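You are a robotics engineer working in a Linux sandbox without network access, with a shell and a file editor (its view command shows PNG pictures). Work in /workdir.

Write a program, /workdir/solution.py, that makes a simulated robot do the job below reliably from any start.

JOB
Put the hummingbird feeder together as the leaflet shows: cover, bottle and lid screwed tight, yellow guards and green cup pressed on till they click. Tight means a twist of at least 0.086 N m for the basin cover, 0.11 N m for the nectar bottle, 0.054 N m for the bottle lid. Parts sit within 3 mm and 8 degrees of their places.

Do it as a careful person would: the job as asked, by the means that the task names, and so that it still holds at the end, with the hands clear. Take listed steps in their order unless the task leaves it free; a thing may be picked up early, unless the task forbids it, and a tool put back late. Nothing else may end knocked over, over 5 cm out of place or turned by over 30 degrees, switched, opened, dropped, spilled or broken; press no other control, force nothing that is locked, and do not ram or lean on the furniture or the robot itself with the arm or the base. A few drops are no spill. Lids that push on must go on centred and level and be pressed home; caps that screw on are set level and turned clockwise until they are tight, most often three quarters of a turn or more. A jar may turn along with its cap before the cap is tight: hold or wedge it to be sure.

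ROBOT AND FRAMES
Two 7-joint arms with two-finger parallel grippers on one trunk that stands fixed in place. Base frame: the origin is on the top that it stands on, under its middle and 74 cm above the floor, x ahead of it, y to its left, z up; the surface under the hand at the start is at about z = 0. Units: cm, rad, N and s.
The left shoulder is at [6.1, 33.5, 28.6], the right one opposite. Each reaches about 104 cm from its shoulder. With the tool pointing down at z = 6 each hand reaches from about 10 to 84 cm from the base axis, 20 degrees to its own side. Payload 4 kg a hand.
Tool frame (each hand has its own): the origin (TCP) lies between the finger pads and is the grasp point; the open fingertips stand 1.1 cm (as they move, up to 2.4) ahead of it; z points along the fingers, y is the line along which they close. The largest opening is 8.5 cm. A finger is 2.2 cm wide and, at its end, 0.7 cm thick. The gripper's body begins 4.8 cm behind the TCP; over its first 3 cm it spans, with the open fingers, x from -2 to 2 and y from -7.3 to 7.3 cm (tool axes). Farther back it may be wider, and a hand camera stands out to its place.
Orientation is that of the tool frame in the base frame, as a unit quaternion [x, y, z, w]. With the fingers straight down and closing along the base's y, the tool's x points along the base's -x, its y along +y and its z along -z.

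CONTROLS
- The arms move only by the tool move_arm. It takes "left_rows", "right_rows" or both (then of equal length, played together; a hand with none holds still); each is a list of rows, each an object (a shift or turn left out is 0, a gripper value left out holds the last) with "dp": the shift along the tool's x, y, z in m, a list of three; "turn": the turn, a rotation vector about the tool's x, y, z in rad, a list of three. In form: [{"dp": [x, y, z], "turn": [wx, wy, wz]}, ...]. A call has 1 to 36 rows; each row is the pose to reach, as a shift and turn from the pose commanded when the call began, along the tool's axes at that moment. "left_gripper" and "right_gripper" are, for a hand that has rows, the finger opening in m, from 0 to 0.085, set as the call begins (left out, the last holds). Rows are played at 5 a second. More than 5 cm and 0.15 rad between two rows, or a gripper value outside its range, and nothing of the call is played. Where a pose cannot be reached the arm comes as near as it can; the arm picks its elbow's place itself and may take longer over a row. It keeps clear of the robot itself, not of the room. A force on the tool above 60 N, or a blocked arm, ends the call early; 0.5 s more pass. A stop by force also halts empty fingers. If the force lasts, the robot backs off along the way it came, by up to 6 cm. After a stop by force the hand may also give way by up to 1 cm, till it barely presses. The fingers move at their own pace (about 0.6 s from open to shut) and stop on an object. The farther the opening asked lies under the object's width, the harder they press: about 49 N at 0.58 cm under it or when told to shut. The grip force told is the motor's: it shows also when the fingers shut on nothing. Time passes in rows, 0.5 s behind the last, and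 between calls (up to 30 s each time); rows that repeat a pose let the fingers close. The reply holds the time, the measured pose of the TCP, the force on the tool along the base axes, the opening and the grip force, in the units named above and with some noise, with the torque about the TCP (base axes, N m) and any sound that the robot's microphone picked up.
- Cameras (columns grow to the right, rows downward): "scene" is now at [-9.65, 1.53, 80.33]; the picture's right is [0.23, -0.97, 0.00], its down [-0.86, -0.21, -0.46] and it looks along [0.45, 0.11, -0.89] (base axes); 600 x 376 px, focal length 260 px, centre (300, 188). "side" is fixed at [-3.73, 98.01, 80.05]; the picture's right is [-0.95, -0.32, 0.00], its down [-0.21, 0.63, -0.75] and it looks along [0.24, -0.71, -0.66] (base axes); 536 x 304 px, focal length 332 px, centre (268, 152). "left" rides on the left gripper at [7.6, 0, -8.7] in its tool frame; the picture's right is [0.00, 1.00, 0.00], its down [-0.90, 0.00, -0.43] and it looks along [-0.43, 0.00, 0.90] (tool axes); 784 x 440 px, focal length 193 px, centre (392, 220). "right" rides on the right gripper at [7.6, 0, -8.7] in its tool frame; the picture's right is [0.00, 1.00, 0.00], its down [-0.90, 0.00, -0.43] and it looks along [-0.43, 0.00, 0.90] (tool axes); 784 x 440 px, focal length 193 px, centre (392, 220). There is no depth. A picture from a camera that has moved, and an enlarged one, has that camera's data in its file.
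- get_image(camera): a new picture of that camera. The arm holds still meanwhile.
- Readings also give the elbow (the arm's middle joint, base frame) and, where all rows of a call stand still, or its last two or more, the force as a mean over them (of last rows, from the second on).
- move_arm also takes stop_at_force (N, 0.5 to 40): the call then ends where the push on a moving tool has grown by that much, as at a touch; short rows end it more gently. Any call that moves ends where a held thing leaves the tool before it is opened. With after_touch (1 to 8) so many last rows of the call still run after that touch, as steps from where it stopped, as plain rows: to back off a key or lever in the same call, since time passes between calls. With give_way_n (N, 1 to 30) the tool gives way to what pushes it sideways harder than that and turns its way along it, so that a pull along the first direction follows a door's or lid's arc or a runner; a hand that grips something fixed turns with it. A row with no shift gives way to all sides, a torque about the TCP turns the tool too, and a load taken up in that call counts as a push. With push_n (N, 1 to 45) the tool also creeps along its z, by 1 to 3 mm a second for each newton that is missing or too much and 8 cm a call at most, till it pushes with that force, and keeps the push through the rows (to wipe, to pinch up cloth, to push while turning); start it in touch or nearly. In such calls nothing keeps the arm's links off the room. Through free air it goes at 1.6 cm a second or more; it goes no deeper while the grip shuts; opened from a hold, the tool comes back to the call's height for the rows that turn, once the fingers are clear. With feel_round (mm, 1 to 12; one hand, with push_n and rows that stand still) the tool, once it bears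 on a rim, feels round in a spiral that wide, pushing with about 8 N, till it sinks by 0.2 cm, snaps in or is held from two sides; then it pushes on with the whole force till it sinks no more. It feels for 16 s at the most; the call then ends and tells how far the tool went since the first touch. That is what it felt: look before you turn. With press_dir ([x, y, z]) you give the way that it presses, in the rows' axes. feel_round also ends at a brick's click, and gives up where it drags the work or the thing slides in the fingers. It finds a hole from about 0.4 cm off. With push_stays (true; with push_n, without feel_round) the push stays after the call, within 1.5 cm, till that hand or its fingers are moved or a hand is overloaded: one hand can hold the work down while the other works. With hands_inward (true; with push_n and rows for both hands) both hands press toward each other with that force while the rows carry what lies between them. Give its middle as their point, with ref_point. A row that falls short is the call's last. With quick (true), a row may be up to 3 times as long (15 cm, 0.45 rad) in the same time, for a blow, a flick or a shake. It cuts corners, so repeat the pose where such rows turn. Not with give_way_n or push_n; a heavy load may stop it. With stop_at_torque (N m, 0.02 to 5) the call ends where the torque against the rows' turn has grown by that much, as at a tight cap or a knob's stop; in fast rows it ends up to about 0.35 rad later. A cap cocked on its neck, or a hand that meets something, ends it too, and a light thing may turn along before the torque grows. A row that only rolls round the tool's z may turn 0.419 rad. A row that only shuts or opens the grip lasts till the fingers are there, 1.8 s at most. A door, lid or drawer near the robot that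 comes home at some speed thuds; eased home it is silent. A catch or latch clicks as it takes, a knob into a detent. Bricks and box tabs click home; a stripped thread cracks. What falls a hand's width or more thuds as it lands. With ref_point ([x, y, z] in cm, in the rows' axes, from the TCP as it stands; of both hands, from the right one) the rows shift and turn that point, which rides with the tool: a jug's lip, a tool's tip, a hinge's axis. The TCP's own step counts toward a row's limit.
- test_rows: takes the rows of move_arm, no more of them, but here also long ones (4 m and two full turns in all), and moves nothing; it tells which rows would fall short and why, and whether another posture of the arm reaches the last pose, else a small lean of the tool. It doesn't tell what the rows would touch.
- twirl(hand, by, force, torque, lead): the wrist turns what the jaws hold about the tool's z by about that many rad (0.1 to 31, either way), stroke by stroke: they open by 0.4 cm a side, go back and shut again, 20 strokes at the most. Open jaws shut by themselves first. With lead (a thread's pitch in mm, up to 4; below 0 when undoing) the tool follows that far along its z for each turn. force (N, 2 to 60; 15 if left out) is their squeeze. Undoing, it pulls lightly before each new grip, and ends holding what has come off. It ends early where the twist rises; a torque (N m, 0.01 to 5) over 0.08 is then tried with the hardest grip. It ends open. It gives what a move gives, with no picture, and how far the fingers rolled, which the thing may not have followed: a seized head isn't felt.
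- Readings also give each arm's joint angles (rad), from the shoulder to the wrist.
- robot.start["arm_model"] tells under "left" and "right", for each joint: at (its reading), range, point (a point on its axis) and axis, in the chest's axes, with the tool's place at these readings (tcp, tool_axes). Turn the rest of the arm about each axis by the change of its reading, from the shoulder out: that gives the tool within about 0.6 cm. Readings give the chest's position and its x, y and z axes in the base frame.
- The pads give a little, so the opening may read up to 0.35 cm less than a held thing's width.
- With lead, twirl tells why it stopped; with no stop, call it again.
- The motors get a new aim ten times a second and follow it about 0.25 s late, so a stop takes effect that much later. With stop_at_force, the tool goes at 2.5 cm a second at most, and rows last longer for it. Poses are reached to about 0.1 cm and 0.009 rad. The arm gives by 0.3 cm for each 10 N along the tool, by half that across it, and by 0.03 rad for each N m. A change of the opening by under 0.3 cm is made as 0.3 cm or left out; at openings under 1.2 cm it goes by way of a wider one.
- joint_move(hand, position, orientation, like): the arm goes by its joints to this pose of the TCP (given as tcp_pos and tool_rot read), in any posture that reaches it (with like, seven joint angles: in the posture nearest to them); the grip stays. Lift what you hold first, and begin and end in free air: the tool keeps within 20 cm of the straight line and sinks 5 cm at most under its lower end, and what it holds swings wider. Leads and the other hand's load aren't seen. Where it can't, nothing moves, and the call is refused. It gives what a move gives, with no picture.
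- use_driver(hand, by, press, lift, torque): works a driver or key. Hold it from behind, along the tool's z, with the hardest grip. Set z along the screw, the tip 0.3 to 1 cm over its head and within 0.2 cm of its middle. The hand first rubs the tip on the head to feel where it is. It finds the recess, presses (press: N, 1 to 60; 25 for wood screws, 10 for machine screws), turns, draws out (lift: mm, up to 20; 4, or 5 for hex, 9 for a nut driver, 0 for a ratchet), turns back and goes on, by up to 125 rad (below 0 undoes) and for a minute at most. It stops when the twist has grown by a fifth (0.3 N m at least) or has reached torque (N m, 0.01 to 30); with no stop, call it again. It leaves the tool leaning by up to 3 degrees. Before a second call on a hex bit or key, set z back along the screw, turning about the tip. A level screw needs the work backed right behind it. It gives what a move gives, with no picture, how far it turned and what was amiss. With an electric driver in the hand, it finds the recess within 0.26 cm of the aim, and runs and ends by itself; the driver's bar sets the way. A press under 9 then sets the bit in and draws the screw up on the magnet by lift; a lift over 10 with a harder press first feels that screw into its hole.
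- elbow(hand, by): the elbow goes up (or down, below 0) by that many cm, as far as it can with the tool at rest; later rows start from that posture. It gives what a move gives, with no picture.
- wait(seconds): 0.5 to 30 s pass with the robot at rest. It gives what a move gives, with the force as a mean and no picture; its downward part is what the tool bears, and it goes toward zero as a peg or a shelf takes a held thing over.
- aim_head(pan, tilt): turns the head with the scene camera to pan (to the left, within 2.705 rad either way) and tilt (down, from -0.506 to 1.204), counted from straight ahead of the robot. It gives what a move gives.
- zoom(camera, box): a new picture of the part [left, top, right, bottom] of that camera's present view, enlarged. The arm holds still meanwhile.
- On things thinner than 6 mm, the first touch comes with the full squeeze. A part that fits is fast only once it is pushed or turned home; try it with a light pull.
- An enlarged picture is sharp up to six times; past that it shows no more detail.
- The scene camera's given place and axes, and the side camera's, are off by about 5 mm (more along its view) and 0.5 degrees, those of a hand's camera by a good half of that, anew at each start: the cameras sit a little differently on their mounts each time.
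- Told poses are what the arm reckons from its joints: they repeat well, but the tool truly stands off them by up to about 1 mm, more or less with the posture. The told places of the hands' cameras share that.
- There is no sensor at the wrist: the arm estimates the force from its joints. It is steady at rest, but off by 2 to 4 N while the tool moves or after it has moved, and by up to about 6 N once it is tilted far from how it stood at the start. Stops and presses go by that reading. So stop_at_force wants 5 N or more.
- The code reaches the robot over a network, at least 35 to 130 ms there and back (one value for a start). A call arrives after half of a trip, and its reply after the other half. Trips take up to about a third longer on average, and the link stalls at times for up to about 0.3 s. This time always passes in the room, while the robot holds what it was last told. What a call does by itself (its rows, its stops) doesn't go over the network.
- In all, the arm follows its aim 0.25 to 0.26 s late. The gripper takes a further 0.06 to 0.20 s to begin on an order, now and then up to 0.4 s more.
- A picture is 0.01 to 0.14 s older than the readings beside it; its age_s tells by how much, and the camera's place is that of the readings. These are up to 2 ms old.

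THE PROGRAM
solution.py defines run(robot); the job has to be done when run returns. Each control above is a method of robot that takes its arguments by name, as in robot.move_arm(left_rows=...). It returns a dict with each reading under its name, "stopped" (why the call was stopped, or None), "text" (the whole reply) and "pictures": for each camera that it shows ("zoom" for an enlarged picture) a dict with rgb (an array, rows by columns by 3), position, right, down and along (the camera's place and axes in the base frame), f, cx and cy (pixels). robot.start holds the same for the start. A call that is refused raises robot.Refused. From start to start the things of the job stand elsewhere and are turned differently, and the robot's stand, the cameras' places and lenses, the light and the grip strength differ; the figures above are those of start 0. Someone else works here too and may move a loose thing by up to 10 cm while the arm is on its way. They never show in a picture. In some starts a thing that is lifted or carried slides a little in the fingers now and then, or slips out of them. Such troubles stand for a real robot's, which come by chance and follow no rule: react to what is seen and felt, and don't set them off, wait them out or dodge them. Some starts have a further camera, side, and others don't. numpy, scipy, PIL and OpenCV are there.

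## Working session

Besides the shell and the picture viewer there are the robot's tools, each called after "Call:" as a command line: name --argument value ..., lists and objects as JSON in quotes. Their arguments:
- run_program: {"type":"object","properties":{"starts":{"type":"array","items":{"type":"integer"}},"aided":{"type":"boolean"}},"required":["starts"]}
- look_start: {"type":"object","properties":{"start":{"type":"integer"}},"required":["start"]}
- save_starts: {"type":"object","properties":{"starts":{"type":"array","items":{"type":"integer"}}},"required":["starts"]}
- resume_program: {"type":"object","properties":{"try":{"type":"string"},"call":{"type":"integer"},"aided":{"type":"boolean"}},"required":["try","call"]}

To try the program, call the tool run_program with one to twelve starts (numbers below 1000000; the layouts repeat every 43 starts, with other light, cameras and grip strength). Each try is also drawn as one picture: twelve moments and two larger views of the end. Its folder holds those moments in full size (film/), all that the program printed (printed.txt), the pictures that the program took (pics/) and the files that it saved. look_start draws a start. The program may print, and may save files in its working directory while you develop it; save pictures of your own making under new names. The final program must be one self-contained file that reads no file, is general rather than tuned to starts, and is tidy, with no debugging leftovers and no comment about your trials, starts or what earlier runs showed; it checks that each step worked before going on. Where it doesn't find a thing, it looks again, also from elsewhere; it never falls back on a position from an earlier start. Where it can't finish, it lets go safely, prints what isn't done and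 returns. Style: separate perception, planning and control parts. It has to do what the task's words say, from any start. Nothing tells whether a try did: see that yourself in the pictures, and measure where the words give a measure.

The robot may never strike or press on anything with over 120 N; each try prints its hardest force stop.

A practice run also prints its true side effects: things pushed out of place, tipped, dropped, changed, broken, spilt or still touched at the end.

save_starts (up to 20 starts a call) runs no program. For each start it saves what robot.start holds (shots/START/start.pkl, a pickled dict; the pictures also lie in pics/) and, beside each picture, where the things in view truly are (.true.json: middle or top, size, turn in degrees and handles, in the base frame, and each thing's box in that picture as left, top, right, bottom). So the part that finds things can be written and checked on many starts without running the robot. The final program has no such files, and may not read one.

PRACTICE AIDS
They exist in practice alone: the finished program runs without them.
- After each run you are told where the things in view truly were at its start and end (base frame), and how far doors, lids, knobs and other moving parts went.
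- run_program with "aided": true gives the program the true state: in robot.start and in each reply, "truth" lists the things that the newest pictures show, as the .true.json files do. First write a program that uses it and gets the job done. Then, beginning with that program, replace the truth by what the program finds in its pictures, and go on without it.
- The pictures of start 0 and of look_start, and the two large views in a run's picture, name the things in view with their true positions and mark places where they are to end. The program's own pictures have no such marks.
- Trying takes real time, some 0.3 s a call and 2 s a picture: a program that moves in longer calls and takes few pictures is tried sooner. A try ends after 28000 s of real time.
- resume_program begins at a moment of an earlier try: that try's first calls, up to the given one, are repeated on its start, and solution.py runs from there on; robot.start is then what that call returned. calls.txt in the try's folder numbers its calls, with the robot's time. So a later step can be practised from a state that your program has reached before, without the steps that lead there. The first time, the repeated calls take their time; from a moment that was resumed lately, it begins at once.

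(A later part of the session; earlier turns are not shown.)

```bash
cd /workdir && wc -l src/*.py && cat src/10_geometry.py src/20_parts.py
```

```text
    94 src/10_geometry.py
   281 src/20_parts.py
   435 src/30_vision.py
   274 src/35_scene.py
    97 src/40_kin.py
   483 src/45_planner.py
   223 src/50_control.py
   262 src/55_handler.py
   285 src/60_job.py
  2434 total
"""Assembles the hummingbird feeder in the order of its leaflet.

Units are cm, rad and N. A pose is a 4 x 4 matrix in the robot's base frame.
A part's own frame has its origin in the middle of its underside and z along its axis.
"""
from copy import copy
from dataclasses import dataclass

import cv2
import numpy as np
from scipy.spatial.transform import Rotation

HANDS = ("left", "right")
UP = np.array([0.0, 0.0, 1.0])


# ======================================================================================
# Geometry
# ======================================================================================

def norm(v):
    return np.linalg.norm(v, axis=-1)


def unit(v):
    v = np.asarray(v, float)
    return v / np.maximum(norm(v)[..., None], 1e-12)


def wrap(angle, period=2 * np.pi):
    return (angle + period / 2) % period - period / 2


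def heading(angle):
    return np.array([np.cos(angle), np.sin(angle), 0.0])


def azimuth(v):
    return np.arctan2(v[..., 1], v[..., 0])


def shift(x=0.0, y=0.0, z=0.0):
    pose = np.eye(4)
    pose[:3, 3] = x, y, z
    return pose


def turn(x=0.0, y=0.0, z=0.0):
    """A pure rotation, given as a rotation vector."""
    pose = np.eye(4)
    pose[:3, :3] = Rotation.from_rotvec([x, y, z]).as_matrix()
    return pose


def inverse(pose):
    return np.linalg.inv(pose)


def apply(pose, points):
    """Points moved by a pose, or by each of a stack of poses."""
    return points @ np.swapaxes(pose[..., :3, :3], -1, -2) + pose[..., None, :3, 3]


def rotation_vector(pose):
    return Rotation.from_matrix(pose[..., :3, :3]).as_rotvec()


def tilt_of(pose):
    return np.arccos(np.clip(pose[2, 2], -1, 1))


def yaw_of(pose):
    return azimuth(pose[:3, 0])


def standing(place, yaw=0.0, z=0.0):
    return shift(place[0], place[1], z) @ turn(z=yaw)


def pointing_down(place, yaw, lean=0.0):
    """Tool pose with the camera's side toward yaw; a lean lays the wrist over toward that side."""
    return shift(*place) @ turn(z=yaw) @ turn(y=lean) @ turn(x=np.pi)


def level_grid(cells, middle):
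    """A square grid of points round a middle, on its level."""
    return np.stack([*np.meshgrid(cells, cells), np.zeros((len(cells),) * 2)], -1) + middle


def segment_distance(points, a, b):
    along = np.clip((points - a) @ (b - a) / max((b - a) @ (b - a), 1e-9), 0, 1)
    return norm(points - a - along[..., None] * (b - a))


# ======================================================================================
# What the parts and the gripper look like
# ======================================================================================

def lathe(*profile, at=(0.0, 0.0, 0.0), sides=64):
    """Corner points of a convex solid of revolution with the given (radius, height) profile."""
    around = np.array([heading(a) for a in np.arange(sides) * 2 * np.pi / sides])
    return np.vstack([radius * around + height * UP for radius, height in profile]) + at


def box(xs, ys, zs):
    return np.array([(x, y, z) for x in xs for y in ys for z in zs], float)


def repeated(piece, times):
    return [apply(turn(z=2 * np.pi * i / times), piece) for i in range(times)]


def hoop(inner, outer, bottom, top, sides=40):
    """A ring as convex segments."""
    return repeated(np.array([r * heading(a) + z * UP for r in (inner, outer) for z in (bottom, top)
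                              for a in (0, 2 * np.pi / sides)]), sides)


@dataclass(eq=False)
class Kind:
    """A kind of part.

    layers: (tone, convex pieces) whose outlines show in that tone of a picture.
    solids: (inner radius, outer radius, bottom, top) of rings that enclose it.
    blob: its most telling spot: (height on the axis, radii that have its colour, radii that lack it).
    grip: (radius, height, width, lowest fingertip height) of the place where it is held upright.
    seat: the height of its underside in the finished feeder.
    period: the turn after which it looks the same, 0 if it is round.
    rests: the (tilt, height of the origin) in which it may lie on the table.
    details: further layers that show only from close by.
    marks: those that tell which end is up.
    two_sided: whether it is the same upside down.
    squeeze: how far under its width the fingers are told to shut.
    """
    name: str
    layers: list
    solids: list
    blob: tuple
    grip: tuple = ()
    seat: float = 0.0
    period: float = 0.0
    rests: tuple = ((0.0, 0.0),)
    count: int = 1
    details: tuple = ()
    marks: tuple = ()
    two_sided: bool = False
    squeeze: float = 0.9

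    @property
    def radius(self):
        return max(solid[1] for solid in self.solids)

    @property
    def height(self):
        return max(solid[3] for solid in self.solids)

    @property
    def colour(self):
        return next(tone for tone, _ in self.layers if tone != "pale")

    @property
    def on_side(self):
        """Its tilt and the height of its origin when it lies on its side."""
        return self.rests[0] if self.rests[0][0] else (np.pi / 2, self.radius)

    @property
    def pieces(self):
        return [piece for _, pieces in self.layers for piece in pieces]

    @property
    def hulls(self):
        """Convex pieces that enclose it."""
        return [piece for inner, outer, bottom, top in self.solids
                for piece in (hoop(inner, outer, bottom, top) if inner else [lathe((outer, bottom), (outer, top))])]

    @property
    def surface(self):
        """Points all over its outside."""
        return np.vstack([lathe(*[(outer, z) for z in np.linspace(bottom, top, 2 + int((top - bottom) / 3))],
                                sides=6 + int(2 * outer)) for _, outer, bottom, top in self.solids])


def upside_down(kind):
    return shift(z=kind.height) @ turn(x=np.pi)


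PORT_RADIUS, PORT_TIP, NECK_TIP, RIDGE_TOP = 4.4, 2.85, 2.9, 1.3
PORT = lathe((0.32, 1.2), (0.32, 2.68), (0.2, 2.82), at=(PORT_RADIUS, 0, 0), sides=16)

BASIN = Kind(
    "feeder basin",
    [("red", [lathe((4.2, 0), (5.6, 1.5), (5.6, 3.45)), lathe((6.2, 1.5), (6.2, 1.6))]),
     ("gleam", hoop(5.28, 5.6, 3.45, 3.45))],
    [(0, 6.2, 0, 1.6), (5.25, 5.6, 0, 3.45)], (1.7, (0, 5), (7, 8)), grip=(5.44, 2.75, 0.35, 1.9))
RING = Kind(
    "perch ring",
    [("red", hoop(8.1, 8.7, 0, 1) + hoop(5.7, 6.16, 0, 1)),
     ("red", repeated(box((6.2, 8.1), (-0.33, 0.33), (0.3, 0.7)), 4))],
    [(8.1, 8.7, 0, 1), (5.7, 6.2, 0, 1)], (0.5, (8, 8.8), (9.6, 10.6)), grip=(8.38, 0.6, 0.7, 0.15),
    seat=1.6, period=np.pi / 2, two_sided=True)
COVER = Kind(
    "basin cover",
    [("red", [lathe((6.15, 0), (6.15, 1.05), (6.05, 1.15))]), ("dark", [lathe((0.87, NECK_TIP))]),
     ("shade", repeated(PORT, 4))],
    [(0, 6.15, 0, 1.2), (0, 1.3, 0, NECK_TIP)], (0.7, (1.5, 5.5), (6.8, 7.8)), grip=(0, 2.2, 2.6, 1.45),
    seat=2.58, period=np.pi / 2)
FLOWER = Kind(
    "port flower",
    [("white", [lathe((1.1, 0.75))] + repeated(lathe((0.52, 0.75), at=(0.96, 0, 0), sides=20), 6))],
    [(0, 1.5, 0, 0.8)], (0.7, (0.5, 1.2), (1.9, 2.5)), grip=(0, 0.45, 2.72, 0.1),
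    seat=3.8, period=np.pi / 3, count=4, details=(("dark", [lathe((0.375, 0.78), sides=24)]),), two_sided=True,
    squeeze=0.4)
GUARD = Kind(
    "bee guard",
    [("yellow", [lathe((0.745, 0), (0.745, 1.08), (0.7, 1.17), (0.53, 1.35), (0.15, 1.4), sides=32)])],
    [(0, 0.75, 0, 1.4)], (0.7, (0, 0.55), (1.3, 1.9)), grip=(0, 0.6, 1.48, 0.25), seat=4.6, count=4,
    marks=(("dark", [lathe((0.125, 1.4), sides=16)]), ("dark", [lathe((0.38, 0), sides=24)])), squeeze=0.4)
SEAL = Kind(
    "seal ring",
    [("dark", hoop(1.365, 2, 0, 0.39, sides=32))],
    [(0, 2, 0, 0.4)], (0.2, (1.35, 2), (2.3, 2.7)), grip=(0, 0.2, 2.85, -0.4),
    seat=3.8, rests=((0.0, RIDGE_TOP), (0.0, 0.0)), two_sided=True, squeeze=0.05)
BLOCK = Kind(
    "drying block",
    [("wood", [box((-3, 3), (-2.5, 2.5), (0, 0.5)), box((-0.5, 0.5), (-2.5, 2.5), (0.5, RIDGE_TOP))])],
    [(0, 3.9, 0, 0.5), (0, 1, 0, RIDGE_TOP)], (0.5, (0, 2.8), (4.3, 5.3)), period=np.pi)
BOTTLE = Kind(
    "nectar bottle",
    [("pale", [lathe((1.9, 1.55), (2.62, 3.4), (2.62, 12.5))]), ("red", [lathe((1.97, 0), (1.97, 1.55))])],
    [(0, 2, 0, 1.5), (0, 2.6, 1.5, 12.5)], (0.8, (0, 1.1), (3, 3.8)), grip=(0, 11.5, 5.12, 10.2),
    seat=4.2, rests=((np.pi / 2, 2.6), (0.0, 0.0)), details=(("tint", [lathe((1.3, 1.55))]),))
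LID = Kind(
    "bottle lid",
    [("red", [lathe((3, 0), (3, 1.16), (2.8, 1.27)), lathe((0.375, 1.4), (0.375, 2.4), sides=16)])],
    [(0, 3, 0, 1.4), (0, 0.4, 0, 2.4)], (0.7, (0, 2.5), (3.7, 4.5)), grip=(0, 0.8, 5.93, 0.2), seat=15.8)
MOAT = Kind(
    "ant moat",
    [("green", [lathe((1.68, 0), (1.68, 1)), lathe((2.06, 1), (2.06, 1.3), (2.5, 3.6)),
                lathe((0.4, 3.6), (0.4, 4.7), (0.2, 6.5), sides=12)])],
    [(0, 2.5, 0, 3.6), (0, 1, 0, 6.6)], (2.2, (0, 1.7), (3.6, 4.4)), grip=(0, 3.3, 4.97, 2.1),
    seat=17.2, rests=((np.radians(81), 1.88), (0.0, 0.0)), details=(("dark", [lathe((2.19, 3.6))]),))
HUB = lathe((6.16, 1.5), (6.16, 2.6))
RINGED_BASIN = Kind(
    "basin with ring",
    [("red", hoop(8.1, 8.7, RING.seat, RING.seat + 1) + [HUB, BASIN.pieces[0]]), BASIN.layers[1]],
    BASIN.solids, (2.6, (0, 5.5), (10, 11)))
CLOSED_BASIN = Kind(
    "basin with cover",
    [("red", hoop(8.1, 8.7, RING.seat, RING.seat + 1) + [HUB, COVER.pieces[0] + COVER.seat * UP])],
    BASIN.solids, (3.2, (1.5, 5.5), (10, 11)))
BOTTLE_MOUTH = Kind("bottle's mouth", [("pale", [lathe((2.62, 12.5))])], BOTTLE.solids, ())
PEG = Kind("port", [], [(0, 0.32, 1.2, PORT_TIP)], ())
KINDS = (COVER, RING, BASIN, LID, BOTTLE, MOAT, BLOCK, SEAL, FLOWER, GUARD)

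# The leaflet's frame lies in the middle of its foot line, with x toward its prop.
LEAFLET_HALF_WIDTH, LEAFLET_DEPTH = 21.0, 19.3
LEAFLET_RISE = np.array([13.4, 0.0, 26.5])
LEAFLET_FOOT = box((0, LEAFLET_DEPTH), (-LEAFLET_HALF_WIDTH, LEAFLET_HALF_WIDTH), (0,))
LEAFLET_FACE = np.vstack([LEAFLET_FOOT[:2], LEAFLET_FOOT[:2] + LEAFLET_RISE])
# The table's frame lies in its middle, with x toward the long edge behind the leaflet.
TABLE_HALVES = np.array([41.0, 68.0])


@dataclass(eq=False)
class Thing:
    """A part in the room. It counts as examined while it lies as it was seen from two sides."""
    kind: Kind
    pose: np.ndarray
    score: float = 1.0
    examined: bool = False

    @property
    def place(self):
        return self.pose[:3, 3]

    @property
    def middle(self):
        return self.place + self.pose[:3, 2] * self.kind.height / 2

    @property
    def upright(self):
        return tilt_of(self.pose) < 0.3

    @property
    def astray(self):
        """Whether it lies otherwise than its kind rests on the table."""
        return all(abs(tilt_of(self.pose) - tilt) + abs(self.place[2] - height) > 0.02 for tilt, height in self.kind.rests)

    def come_to_rest(self):
        """Puts it flat on the table if that is where it nearly is."""
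        if self.kind.two_sided and tilt_of(self.pose) > np.pi / 2:
            self.pose = self.pose @ upside_down(self.kind)
        ways = [*self.kind.rests, self.kind.on_side, (np.pi, self.kind.height)]
        tilt, height = min(ways, key=lambda way: abs(tilt_of(self.pose) - way[0]) + 0.1 * abs(self.place[2] - way[1]))
        off = tilt - tilt_of(self.pose)
        if abs(off) * max(self.kind.radius, self.kind.height / 2) < 0.33:
            across = heading(azimuth(self.pose[:3, 2]) + np.pi / 2)
            level = shift(*self.middle) @ turn(*off * across) @ shift(*-self.middle) @ self.pose
            self.pose = shift(z=(height - level[2, 3]) * (abs(height - level[2, 3]) < 0.35)) @ level

    def move_to(self, pose):
        """Takes on a new pose, in that one of its equal-looking turns which is nearest to the old."""
        if self.upright and tilt_of(pose) < 0.3:
            change = wrap(yaw_of(pose) - yaw_of(self.pose))
            kept = wrap(change, self.kind.period) if self.kind.period else 0.0
            pose = pose @ turn(z=kept - change)
        self.pose = pose

    def distance(self, points):
        local = apply(inverse(self.pose), points)
        radius, height = norm(local[..., :2]), local[..., 2]
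        gaps = []
        for inner, outer, bottom, top in self.kind.solids:
            across = np.maximum(radius - outer, inner - radius if inner else -np.inf)
            along = np.maximum(bottom - height, height - top)
            gaps.append(np.hypot(np.maximum(across, 0), np.maximum(along, 0))
                        + np.minimum(np.maximum(across, along), 0))
        return np.min(gaps, axis=0)

    def floor_distance(self, places):
        """The distance from its footprint, seen from above."""
        inset = self.pose[:3, 2] * min(self.kind.radius, self.kind.height / 2) * 0.6
        ends = self.place + inset, self.place + self.pose[:3, 2] * self.kind.height - inset
        return segment_distance(places[..., :2], ends[0][:2], ends[1][:2]) - self.kind.radius


PAD_HALF_WIDTH = 1.1
FULL_OPENING = 8.5


def tip_reach(opening):
    """How far the fingertips stand ahead of the TCP; the fingers swing on 5.715 cm links."""
    return 2.44 - 5.715 + np.sqrt(5.715 ** 2 - (opening / 2 - 0.55) ** 2)


def pad_linings(opening):
    """The dark rubber on the two pads, in the tool frame."""
    tip = tip_reach(opening)
    edge = [(PAD_HALF_WIDTH - 0.5 + 0.5 * np.cos(a), tip - 0.5 + 0.5 * np.sin(a)) for a in np.linspace(0, np.pi / 2, 5)]
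    return repeated(np.array([(side * x, opening / 2 + y, z) for x, z in edge + [(PAD_HALF_WIDTH, tip - 3.75)]
                              for side in (-1, 1) for y in (0.03, 0.17)]), 2)


def gripper_pieces(opening):
    """All of the gripper that its own camera sees, in the tool frame."""
    tip, half, across = tip_reach(opening), opening / 2, (-PAD_HALF_WIDTH, PAD_HALF_WIDTH)
    pad = box(across, (half, half + 0.76), (tip - 3.75, tip))
    back = box(across, (half + 0.7, half + 1.35), (tip - 3.9, tip - 0.6))
    links = np.vstack([box((-1.5, 1.5), (half, half + 3.4), (tip - 3.8, tip - 5)), box((-2, 2), (0.6, 7.2), (-9.3,))])
    return repeated(pad, 2) + repeated(back, 2) + repeated(links, 2) + [box((-2, 2), (-3.2, 3.2), (-9.3, -4.9))]


def capsule_piece(a, b, radius):
    ball = lathe(*[(radius * np.cos(up), radius * np.sin(up)) for up in np.radians([-80, -40, 0, 40, 80])], sides=10)
    return np.vstack([ball + a, ball + b])


def finger_spheres(opening):
    """Rows of (x, y, z, radius) in the tool frame that cover the two fingers."""
    tip, half = tip_reach(opening), opening / 2
    one = [(x, half + 0.36, tip - 0.36, 0.36) for x in (-0.74, 0, 0.74)]
    one += [(x, half + 0.68, tip - back, 0.68) for x in (-0.45, 0.45) for back in (1.2, 2.3, 3.4)]
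    return np.vstack([one, np.multiply(one, (1, -1, 1, 1))])


def hand_spheres(opening):
    """Rows of (x, y, z, radius) in the tool frame that cover the gripper's body, camera and wrist."""
    tip, half = tip_reach(opening), opening / 2
    one = [(0, half + 1.9, tip - 5.4, 1.5), (0, 4.2 + half / 2.6, tip - 7.6, 1.7), (0, 5.4, tip - 9.8, 1.8),
           (0, 1.8, -7.4, 2.6), (6, 3, -15.3, 2.6)]
    middle = [(0, 0, -11.8, 4.1), (8, 0, -10.1, 2.2), (5, 0, -12, 1.5), (-4.4, 0, -10.3, 2.3),
              (0, 0, -17, 4.8), (0, 0, -23, 4.8)]
    return np.vstack([one, np.multiply(one, (1, -1, 1, 1)), middle])
```

```bash
cd /workdir && cat src/60_job.py
```

```text
# ======================================================================================
# Control: putting the feeder together
# ======================================================================================

ATTEMPTS = 10
# With this push the basin holds on the table against well over the twist asked for.
SCREW_PUSH = {COVER: 15, BOTTLE: 15, LID: 12}
# The elbow swings out as the tool rolls, so a stroke goes only this far forward and back.
ROLL_SPAN = {1: 3.6, -1: 1.3}
TEST_STROKE = 0.65
PRESS_FORCES = (12, 18, 24, 30, 37, 45)


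class Assembler(Handler):
    """Puts the parts onto the feeder and checks each."""

    def __init__(self, link):
        super().__init__(link)
        self.rolled, self.clicks = 0.0, 0

    @property
    def underside(self):
        return (self.arm.pose @ inverse(self.grasp))[2, 3]

    def at_height(self, tool, height):
        return shift(z=height - (tool @ inverse(self.grasp))[2, 3]) @ tool

    def begin(self):
        for hand in HANDS:
            self.eyes.calibrate(hand)
        if self.overviews:
            self.scene.find_furniture(self.overviews)
        self.search()

    def choose_loose(self, kind):
        """The part of a kind to take next: one that has gone astray, else the nearest."""
        scene = self.scene
        if not scene.loose(kind):
            self.search(kind)
        if not scene.loose(kind) and scene.mounted:
            self.track_down(Thing(kind, standing(scene.site)))
        if not scene.loose(kind):
            raise Trouble(f"the {kind.name} is nowhere to be seen")
        return min(scene.loose(kind), key=lambda thing: (not thing.astray, norm(thing.place - self.arm.pose[:3, 3])))

    def place_basin(self):
        basin = self.choose_loose(BASIN)
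        move = self.take(basin, lambda: self.planner.clear_basin(basin))
        if move:
            self.set_down(move.goal)
        else:
            self.visit(basin)
        self.scene.mounted.append(basin)

    def look_at_feeder(self, radius=7.5):
        scene = self.scene
        return self.eyes.look(self.arm.hand, scene.site + 2 * UP, radius, 5)

    def line_up(self):
        """Brings the held part beside its seat, measures both in one picture, and returns the
        tool's pose with the part over the seat, at the table's level."""
        arm, scene = self.arm, self.scene
        thing = scene.held
        fitting = FITTINGS[thing.kind]
        for _ in range(4):
            tool = self.planner.delivery(arm.hand, thing, self.grasp, scene.seats(thing.kind), fitting, arm.opening)
            if tool is None:
                raise Trouble(f"the {thing.kind.name} can't be held over the feeder")
            seat = (tool @ inverse(self.grasp))[:3, 3]
            self.travel(fitting.lookout(tool))
            self.sight_feeder()
            now = min(scene.seats(thing.kind), key=lambda place: norm(place - seat))
            if norm(now - seat) < 2:
                return over_seat(now, self.grasp, yaw_of(tool))
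        raise Trouble("the feeder doesn't stay in place")

    def sight_feeder(self):
        """Measures the feeder and the held part beside it."""
        scene, thing, hand = self.scene, self.scene.held, self.arm.hand
        tower = scene.tower
        space = [lathe((9 if tower else 7, 1.5), (6, 6.5), at=scene.site)]
        view = self.eyes.frame(hand, np.vstack(space + [apply(t.pose, t.kind.surface) for t in tower + [thing]]))
        if not scene.track_feeder(view.without(tower + [thing], 0.01)):
            view = self.eyes.look(hand, scene.site, 22)
            if not scene.track_feeder(view.without([thing], 0.01)):
                raise Trouble("the feeder is not where it was")
        if tower and not scene.track_top(view.without([thing], 0.01)):
            raise Trouble(f"the top of the {tower[-1].kind.name} doesn't show")
        red = [t for t in scene.mounted if t.kind.colour == thing.kind.colour == "red"]
        if not self.check_grasp(view.without(red, 0.004)):
            raise Trouble(f"the {thing.kind.name} isn't where it was between the fingers")
        if tilt_of(self.grasp @ turn(x=np.pi)) > 0.06:
            raise Trouble(f"the {thing.kind.name} has tipped in the fingers")

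    def insert(self, tool):
        """Lowers the held part until it has found its way onto the feeder, and tells whether it has."""
        arm, kind = self.arm, self.scene.held.kind
        fitting = FITTINGS[kind]
        arm.glide(self.at_height(tool, fitting.rim + LOOK_GAP), opening=3.2 if kind is SEAL else None)
        arm.settle(self.at_height(tool, fitting.rim + 0.35), inverse(self.grasp)[2, 3])
        if kind is SEAL:
            self.slip_seal_on()
            return True
        arm.feel_to(self.at_height(arm.pose, fitting.landing), 0.2, 6)
        if self.underside > fitting.landing + 0.25:
            arm.stay(4, push_n=9, **({"feel_round": fitting.feel} if fitting.feel else {}))
            arm.ease_off()
        high = self.underside - fitting.landing
        if fitting.thread and 0.25 < high < 1.2:
            # A cap that feels no way down has found it already, and has slid in the fingers.
            self.grasp = shift(z=high) @ self.grasp
        elif high > 0.25 and self.link.clicks == self.clicks:
            arm.glide(self.at_height(tool, fitting.rim + LOOK_GAP), 0.6)
            return False
        return True

    def slip_seal_on(self):
        """Rests the squeezed seal on the neck and lets it spring round as it goes down."""
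        arm = self.arm
        arm.glide(self.at_height(arm.pose, FITTINGS[SEAL].rim - 0.15), 0.25)
        arm.carrying = False
        arm.play(np.outer(0.07 * np.arange(1, 5), np.eye(6)[2]), opening=3.45)
        arm.feel_to(self.at_height(arm.pose, SEAL.seat + 0.45), 0.2, 5)
        if self.underside > SEAL.seat + 0.8:
            arm.stay(3, push_n=8, feel_round=2)
            arm.ease_off()

    def level_seal(self, seal):
        """Takes a seal that hangs aslant on the neck by its sides, lays it level and slides it down."""
        tool, level = self.adopt(self.planner.levelling(seal))
        arm = self.arm
        arm.grip(opening_for(SEAL))
        self.travel(shift(z=4) @ tool)
        self.confirm(seal)
        arm.glide(shift(z=1.5) @ tool)
        arm.feel_to(tool)
        arm.stay(5, opening=3.4)
        self.scene.held, self.grasp = seal, inverse(seal.pose) @ tool
        arm.glide(level, 0.2)
        arm.feel_to(shift(z=-0.7) @ arm.pose, 0.2, 5)

    def press_home(self):
        """Presses the part that was last put on with the fingertips, ever harder until it clicks."""
        arm, thing = self.arm, self.scene.mounted[-1]
        opening, height = FITTINGS[thing.kind].press
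        if self.link.clicks > self.clicks:
            return
        touch = pointing_down(thing.place + (height + tip_reach(opening)) * UP, yaw_of(arm.pose))
        self.travel(shift(z=3.5) @ touch)
        arm.grip(opening)
        arm.glide(shift(z=0.8) @ touch)
        if arm.feel_to(touch, 0.2, 6) < 0.5:
            for force in PRESS_FORCES:
                if self.link.clicks == self.clicks:
                    arm.stay(5, push_n=force)
            arm.ease_off()
        arm.glide(shift(z=3.5) @ touch, 0.8)
        arm.grip(opening_for(thing.kind))
        self.scene.track_feeder(self.look_at_feeder().without(self.scene.tower))
        if self.link.clicks == self.clicks:
            raise Trouble(f"the {thing.kind.name} doesn't click")

    def roll_room(self, way):
        return min(self.arm.kinematics.roll_room(self.arm.joints, way), ROLL_SPAN[way] - way * self.rolled)

    def stroke(self, angle):
        """Screws the held part on by an angle, with a push that keeps the feeder on the table.
        Tells whether the twist stopped it."""
        arm, thing = self.arm, self.scene.held
        stopped = arm.roll(angle, 0.2, pause=2, push_n=SCREW_PUSH[thing.kind], stop_at_torque=0.8)
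        arm.ease_off()
        self.rolled += angle
        thing.pose = arm.pose @ inverse(self.grasp)
        return stopped

    def reach_back(self, angle):
        """Takes the part anew, turned back far enough for a stroke of up to that angle."""
        arm, thing = self.arm, self.scene.held
        arm.grip(opening_for(thing.kind))
        arm.glide(over_seat(thing.place, self.grasp @ shift(*inverse(self.grasp)[:2, 3]), yaw_of(arm.pose)))
        back = min(self.roll_room(-1), angle + 0.3 - self.roll_room(1))
        arm.roll(-back, 0.35)
        self.rolled -= back
        self.squeeze(thing.kind)
        self.grasp = inverse(thing.pose) @ arm.pose

    def ring_turn(self):
        return self.scene.track_ring(self.look_at_feeder(9.5).without([self.scene.held], 0.004))

    def screw_home(self):
        """Turns the held part until the whole feeder turns along against the table's friction."""
        kind = self.scene.held.kind
        left, self.rolled, self.arm.carrying = FITTINGS[kind].thread, 0.0, False
        for _ in range(20):
            if self.roll_room(1) < np.clip(left, TEST_STROKE, 2):
                self.reach_back(max(left, 0) + 3 * TEST_STROKE)
            if left > 0.1:
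                angle = min(left, self.roll_room(1))
                left = 0.0 if self.stroke(angle) else left - angle
                continue
            before, stopped, after = self.ring_turn(), self.stroke(TEST_STROKE), self.ring_turn()
            if stopped or None not in (before, after) and after < -TEST_STROKE / 2:
                if self.underside > kind.seat + 0.25:
                    raise Trouble(f"the {kind.name} has jammed in its thread")
                return
        raise Trouble(f"the {kind.name} doesn't get tight")

    def make_room(self, thing):
        """Pushes the feeder aside with the fingertips if a thing lies too close to it to be taken."""
        scene = self.scene
        beside = thing.middle[2] < RING.seat + 0.5 and thing.floor_distance(scene.site) < RING.radius + 4
        if not (beside and scene.fitted(COVER)) or self.planner.next_move(thing):
            return
        start, = self.adopt(self.planner.feeder_push(thing))
        self.arm.grip(PUSH_OPENING)
        self.travel(shift(z=5) @ start)
        if self.arm.feel_to(start) < 0.4:
            pushed = PUSH_LENGTH - self.arm.feel_to(start @ shift(x=PUSH_LENGTH + 0.9))
            scene.carry_feeder(shift(*max(pushed, 0) * start[:3, 0]))
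        self.arm.glide(self.arm.pose @ shift(x=-1))
        self.arm.glide(shift(z=8) @ self.arm.pose)
        scene.track_feeder(self.look_at_feeder(12).without(scene.tower))

    def mount(self, kind):
        scene, fitting = self.scene, FITTINGS[kind]
        thing = self.choose_loose(kind)
        if kind is SEAL and norm((thing.middle - scene.site)[:2]) < 1.3:
            self.level_seal(thing)
        else:
            self.make_room(thing)
            self.fetch(thing)
            self.clicks = self.link.clicks
            if not (self.insert(self.line_up()) or self.insert(self.line_up())):
                raise Trouble(f"the {kind.name} doesn't find its way onto the feeder")
        if fitting.thread:
            self.screw_home()
        self.let_go(4.5)
        thing.pose = standing(thing.place, yaw_of(thing.pose), kind.seat)
        self.inspect(thing)

    def inspect(self, thing):
        """Checks that a part sits in its place on the feeder, and takes it in."""
        scene, kind = self.scene, thing.kind
        view = self.look_at_feeder(9.5 if kind is RING else 7.5)
        if kind in (COVER, BOTTLE, LID):
            scene.add_to_feeder(thing)
            scene.track_feeder(view.without(scene.tower, 0.01), turned=True)
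            return
        scene.track_feeder(view.without([thing] * (kind is not RING) + scene.tower))
        found = scene.fit_seated(view, thing)
        thing.pose = found.pose
        if found.score < GOOD_SCORE or not scene.seated(thing):
            self.track_down(thing)
        if not scene.seated(thing):
            raise Trouble(f"the {kind.name} doesn't sit in its place")
        scene.add_to_feeder(thing)

    def persist(self, step, *arguments):
        """Tries a step again, with the hand emptied first, until it works."""
        for _ in range(ATTEMPTS):
            try:
                self.empty_hand()
                return step(*arguments)
            except Trouble as trouble:
                last = trouble
        raise last


def run(robot):
    assembler = Assembler(Link(robot))
    try:
        assembler.persist(assembler.begin)
        assembler.persist(assembler.place_basin)
        for kind in FITTINGS:
            while len(assembler.scene.fitted(kind)) < kind.count:
                assembler.persist(assembler.mount, kind)
                if FITTINGS[kind].press:
                    assembler.persist(assembler.press_home)
    except Trouble as trouble:
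        undone = [kind.name for kind in FITTINGS if len(assembler.scene.fitted(kind)) < kind.count]
        print(f"Not done: {', '.join(undone)}; {trouble}.")
    try:
        assembler.persist(assembler.park, *HANDS)
    except Trouble as trouble:
        print(f"The hands are not clear: {trouble}.")
```

```bash
cd /workdir && cat src/55_handler.py
```

```text
# ======================================================================================
# Control: finding, taking, carrying and setting down
# ======================================================================================

HEAD_AIMS = ((0.0, 1.1), (0.5, 1.0), (-0.5, 1.0))
STRAY_RANGE = 22.0


class Handler:
    """Moves things about, one hand at a time; the other arm stays parked."""

    def __init__(self, link):
        self.link = link
        self.arms = {hand: Arm(link, hand) for hand in HANDS}
        self.scene = Scene([arm.kinematics.shoulder for arm in self.arms.values()])
        self.eyes = Eyes(link, self.arms, self.scene)
        self.planner = Planner(self.scene, self.arms)
        self.arm = self.arms[HANDS[0]]
        self.grasp = None
        self.overviews = [self.eyes.view_of(camera, link.readings["pictures"][camera]) for camera in self.eyes.sizes]

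    @property
    def load(self):
        return apply(inverse(self.grasp), self.scene.held.kind.surface) if self.scene.held else None

    def follow(self, arm, posture, pose=None):
        route = self.planner.route(arm.hand, posture, arm.opening, self.load)
        if route is None:
            arm.bumps.append(posture)
            raise Trouble(f"the {arm.hand} arm has no clear way")
        for via in route[:-1]:
            arm.swing(via)
        arm.swing(posture, pose)

    def park(self, *hands):
        for hand in hands:
            posture = self.planner.park_posture(hand)
            if np.abs(self.arms[hand].joints - posture).max() > 0.3:
                self.follow(self.arms[hand], posture)

    def use(self, hand):
        self.park(*[other for other in HANDS if other != hand])
        self.arm = self.arms[hand]

    def adopt(self, plan):
        """Uses the hand that a plan begins with, and returns the rest of the plan."""
        if plan is None:
            raise Trouble("neither arm has room")
        self.use(plan[0])
        return plan[1:]

    def travel(self, pose):
        arm = self.arm
        step = arm.step_to(pose)
        if norm(step[:3]) < 2.5 and norm(step[3:]) < 0.3:
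            arm.glide(pose)
        else:
            posture = self.planner.posture_for(arm.hand, pose, arm.opening, self.load)
            if posture is None:
                raise Trouble(f"the {arm.hand} arm has no room at its goal")
            self.follow(arm, posture, pose)
        self.check_hold()
        if norm(arm.step_to(pose)[:3]) > 1:
            raise Trouble(f"the {arm.hand} arm was held up")

    def outlooks(self):
        """Moves the cameras to one place after another, and names those that then see the table anew."""
        self.park(*HANDS)
        middle = 0.0 if self.scene.table is None else azimuth(self.scene.table[:3, 3] + (10, 0, 0))
        for number, (pan, tilt) in enumerate(HEAD_AIMS):
            self.link.call("aim_head", pan=float(middle + pan), tilt=tilt)
            yield ["scene"] if number else list(self.eyes.sizes)
        for hand in HANDS:
            for bearing in np.radians([-70, -35, 0, 35, 70]):
                place = self.arms[hand].kinematics.shoulder * (1, 1, 0) + 36 * heading(bearing) + 32 * UP
                pose = pointing_down(place, bearing)
                if self.scene.table is not None and self.planner.posture_for(hand, pose, FULL_OPENING) is not None:
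                    self.use(hand)
                    self.travel(pose)
                    yield [hand, "scene"]

    def search(self, kind=None):
        """Takes stock of the table, from more and more places until a part of the kind shows or nothing is missing."""
        scene, views = self.scene, []
        for cameras in self.outlooks():
            wholes = [self.eyes.glance(camera) for camera in cameras]
            if self.overviews is not None:
                self.overviews += wholes
                if not scene.find_furniture(self.overviews):
                    continue
                self.overviews = None
            fresh = [self.eyes.panorama(*pair) for pair in zip(cameras, wholes)]
            scene.survey(fresh, views)
            views = (views + fresh)[-6:]
            if scene.loose(kind) or not scene.missing():
                break
        if scene.table is None:
            raise Trouble("the table and the leaflet don't show")

    def sight(self, thing):
        """Looks at a thing from where the hand is, and around it if it has gone. Tells whether its pose is known."""
        kind, before = thing.kind, thing.middle
        size = kind.radius + kind.height / 2
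        if thing.astray:
            return thing.examined and lies_as_thought(self.eyes.look(self.arm.hand, before - UP, size + 2), thing)
        for radius in (size + 6, 25):
            view = self.eyes.look(self.arm.hand, before * (1, 1, 0), radius)
            if thing in self.scene.update(view, before, radius, thing):
                return kind is not GUARD or norm(thing.middle - before) > 2.5 or lies_as_thought(view, thing)
        return False

    def view_pair(self, place, rise, radius):
        """Views of a place from two sides."""
        views = []
        for pose in self.adopt(self.planner.viewpoint_pair(place, rise))[0]:
            self.travel(pose)
            self.eyes.calibrate(self.arm.hand)
            views.append(self.eyes.look(self.arm.hand, place - 1.5 * UP, radius))
        return views

    def track_down(self, thing):
        """Seeks a thing round its last place, from above and then from close by, however it may lie."""
        scene, kind, middle = self.scene, thing.kind, thing.middle * (1, 1, 0)
        scene.things = [t for t in scene.things if t is not thing]
        size = max(kind.radius, kind.height - kind.blob[0])
        views = self.view_pair(middle, 22, STRAY_RANGE + size)
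        for spot in scene.likely_spots(views, kind, middle, STRAY_RANGE)[:3]:
            found = scene.examine(self.view_pair(spot, 8 + size, size + 2.5), kind, spot)
            if found.score > FAIR_SCORE:
                thing.pose, thing.examined = found.pose, True
                scene.things.append(thing)
                return
        scene.refuted.append(thing)
        raise Trouble(f"the {kind.name} is not where it was")

    def confirm(self, thing):
        if not self.sight(thing):
            self.track_down(thing)

    def visit(self, thing):
        """Takes a close look at a thing."""
        self.travel(*self.adopt(self.planner.viewpoint(thing.middle)))
        self.eyes.calibrate(self.arm.hand)
        self.confirm(thing)

    def take(self, thing, choose):
        """Takes a thing by the move that choose plans, and returns that move."""
        seen = False
        for _ in range(7):
            move = choose()
            if move is None:
                return None
            self.use(move.hand)
            hover = backed_off(thing.pose @ move.grasp, hover_height(thing))
            step = self.arm.step_to(hover)
            if seen and norm(step[:3]) < 2.2 and norm(step[3:]) < 0.3:
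                self.close_on(thing, move.grasp)
                return move
            self.arm.grip(opening_for(thing.kind))
            self.travel(hover)
            self.eyes.calibrate(move.hand)
            self.confirm(thing)
            seen = True
        raise Trouble(f"the {thing.kind.name} doesn't stay in place")

    def close_on(self, thing, grasp):
        """Shuts the fingers on a thing and lifts it. If that fails, it takes a new look at how it lies."""
        arm, kind, tool = self.arm, thing.kind, thing.pose @ grasp
        hover = backed_off(tool, hover_height(thing))
        thing.examined = False
        self.planner.misses.append(tool)
        arm.glide(hover)
        arm.feel_to(backed_off(tool, 1.6), 0.5, 12)
        if arm.feel_to(tool, 0.4, 10) < 0.35:
            self.squeeze(kind)
        if not self.holds(kind):
            arm.grip(opening_for(kind))
            arm.glide(hover)
            self.track_down(thing)
            raise Trouble(f"the fingers missed the {kind.name}")
        across = 0.0 if kind.grip[0] else (inverse(arm.pose) @ thing.pose @ shift(z=kind.grip[1]))[1, 3]
        self.grasp = inverse(thing.pose) @ arm.pose @ shift(y=across)
        self.scene.held, arm.carrying = thing, True
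        arm.glide(hover, 1.2)
        self.check_hold()
        self.planner.misses.pop()

    def squeeze(self, kind):
        self.arm.stay(6, opening=kind.grip[2] - kind.squeeze)

    def holds(self, kind):
        """Whether the fingers bear on something as wide as a part of the kind."""
        width = kind.grip[2]
        return max(width - 0.3, 0.1) < self.arm.opening < width + 0.35 and self.arm.reading("grasp_force") > 0.6

    def check_hold(self):
        thing = self.scene.held
        if thing:
            thing.pose = self.arm.pose @ inverse(self.grasp)
            if not self.holds(thing.kind):
                self.arm.carrying = False
                raise Slip(f"the {thing.kind.name} slipped out of the fingers")

    def check_grasp(self, view):
        """Refits the held thing between the fingers; tells whether it shows there and hasn't slid."""
        thing, tool = self.scene.held, self.arm.pose
        firm, loose = (fit_held(view, thing.kind, tool, self.grasp, self.arm.opening, slide) for slide in (0.06, 1.0))
        slid = (loose.middle - firm.middle) @ tool[:3, 2] > 0.33 and loose.score > firm.score - 0.03
        found = loose if slid else firm
        if found.score > FAIR_SCORE:
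            thing.pose, self.grasp = found.pose, inverse(found.pose) @ tool
        return found.score > FAIR_SCORE and not slid

    def let_go(self, rise):
        """Opens the fingers and draws them off the held thing."""
        thing, self.scene.held, self.arm.carrying = self.scene.held, None, False
        thing.pose = self.arm.pose @ inverse(self.grasp)
        self.arm.grip(4.5 if thing.kind is SEAL else opening_for(thing.kind))
        self.arm.glide(backed_off(self.arm.pose, rise), 1.2)

    def set_down(self, goal):
        """Sets the held thing down on the table in the goal pose."""
        arm, thing = self.arm, self.scene.held
        self.travel(backed_off(goal @ self.grasp, 5))
        view = self.eyes.look(arm.hand, goal[:3, 3], thing.kind.radius + 9, thing.kind.height + 5)
        self.check_grasp(view)
        self.scene.update(view, goal[:3, 3], 14)
        tool = shift(z=-0.2) @ goal @ self.grasp
        arm.glide(shift(z=4) @ tool)
        if arm.feel_to(shift(z=finger_lift(tool, thing.kind)) @ tool) > 1.2:
            arm.glide(shift(z=5) @ tool)
            raise Trouble(f"something is in the way of the {thing.kind.name}")
        self.let_go(hover_height(thing) + 1)
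        thing.pose = goal
        self.confirm(thing)

    def empty_hand(self):
        """Sets down what the hand still carries at a free spot, or tracks down what it has lost."""
        thing, move = self.scene.held, Move(self.arm.hand, self.grasp, 0.0)
        if thing and self.arm.carrying:
            moves = (self.planner.set_downs(thing, move, np.eye(4))
                     or self.planner.set_downs(thing, move, laid_down(thing.kind, self.grasp)))
            if not moves:
                raise Trouble(f"there is no room to put the {thing.kind.name} down")
            self.set_down(moves[0].goal)
        elif thing:
            self.let_go(3)
            self.track_down(thing)

    def fetch(self, thing):
        """Gets a thing upright into a hand that works on the feeder."""
        for _ in range(6):
            move = self.take(thing, lambda: self.planner.next_move(thing))
            if move is None:
                break
            if move.goal is None:
                return
            self.set_down(move.goal)
        self.scene.refute(thing)
        raise Trouble(f"the {thing.kind.name} can't be brought to the feeder")
```

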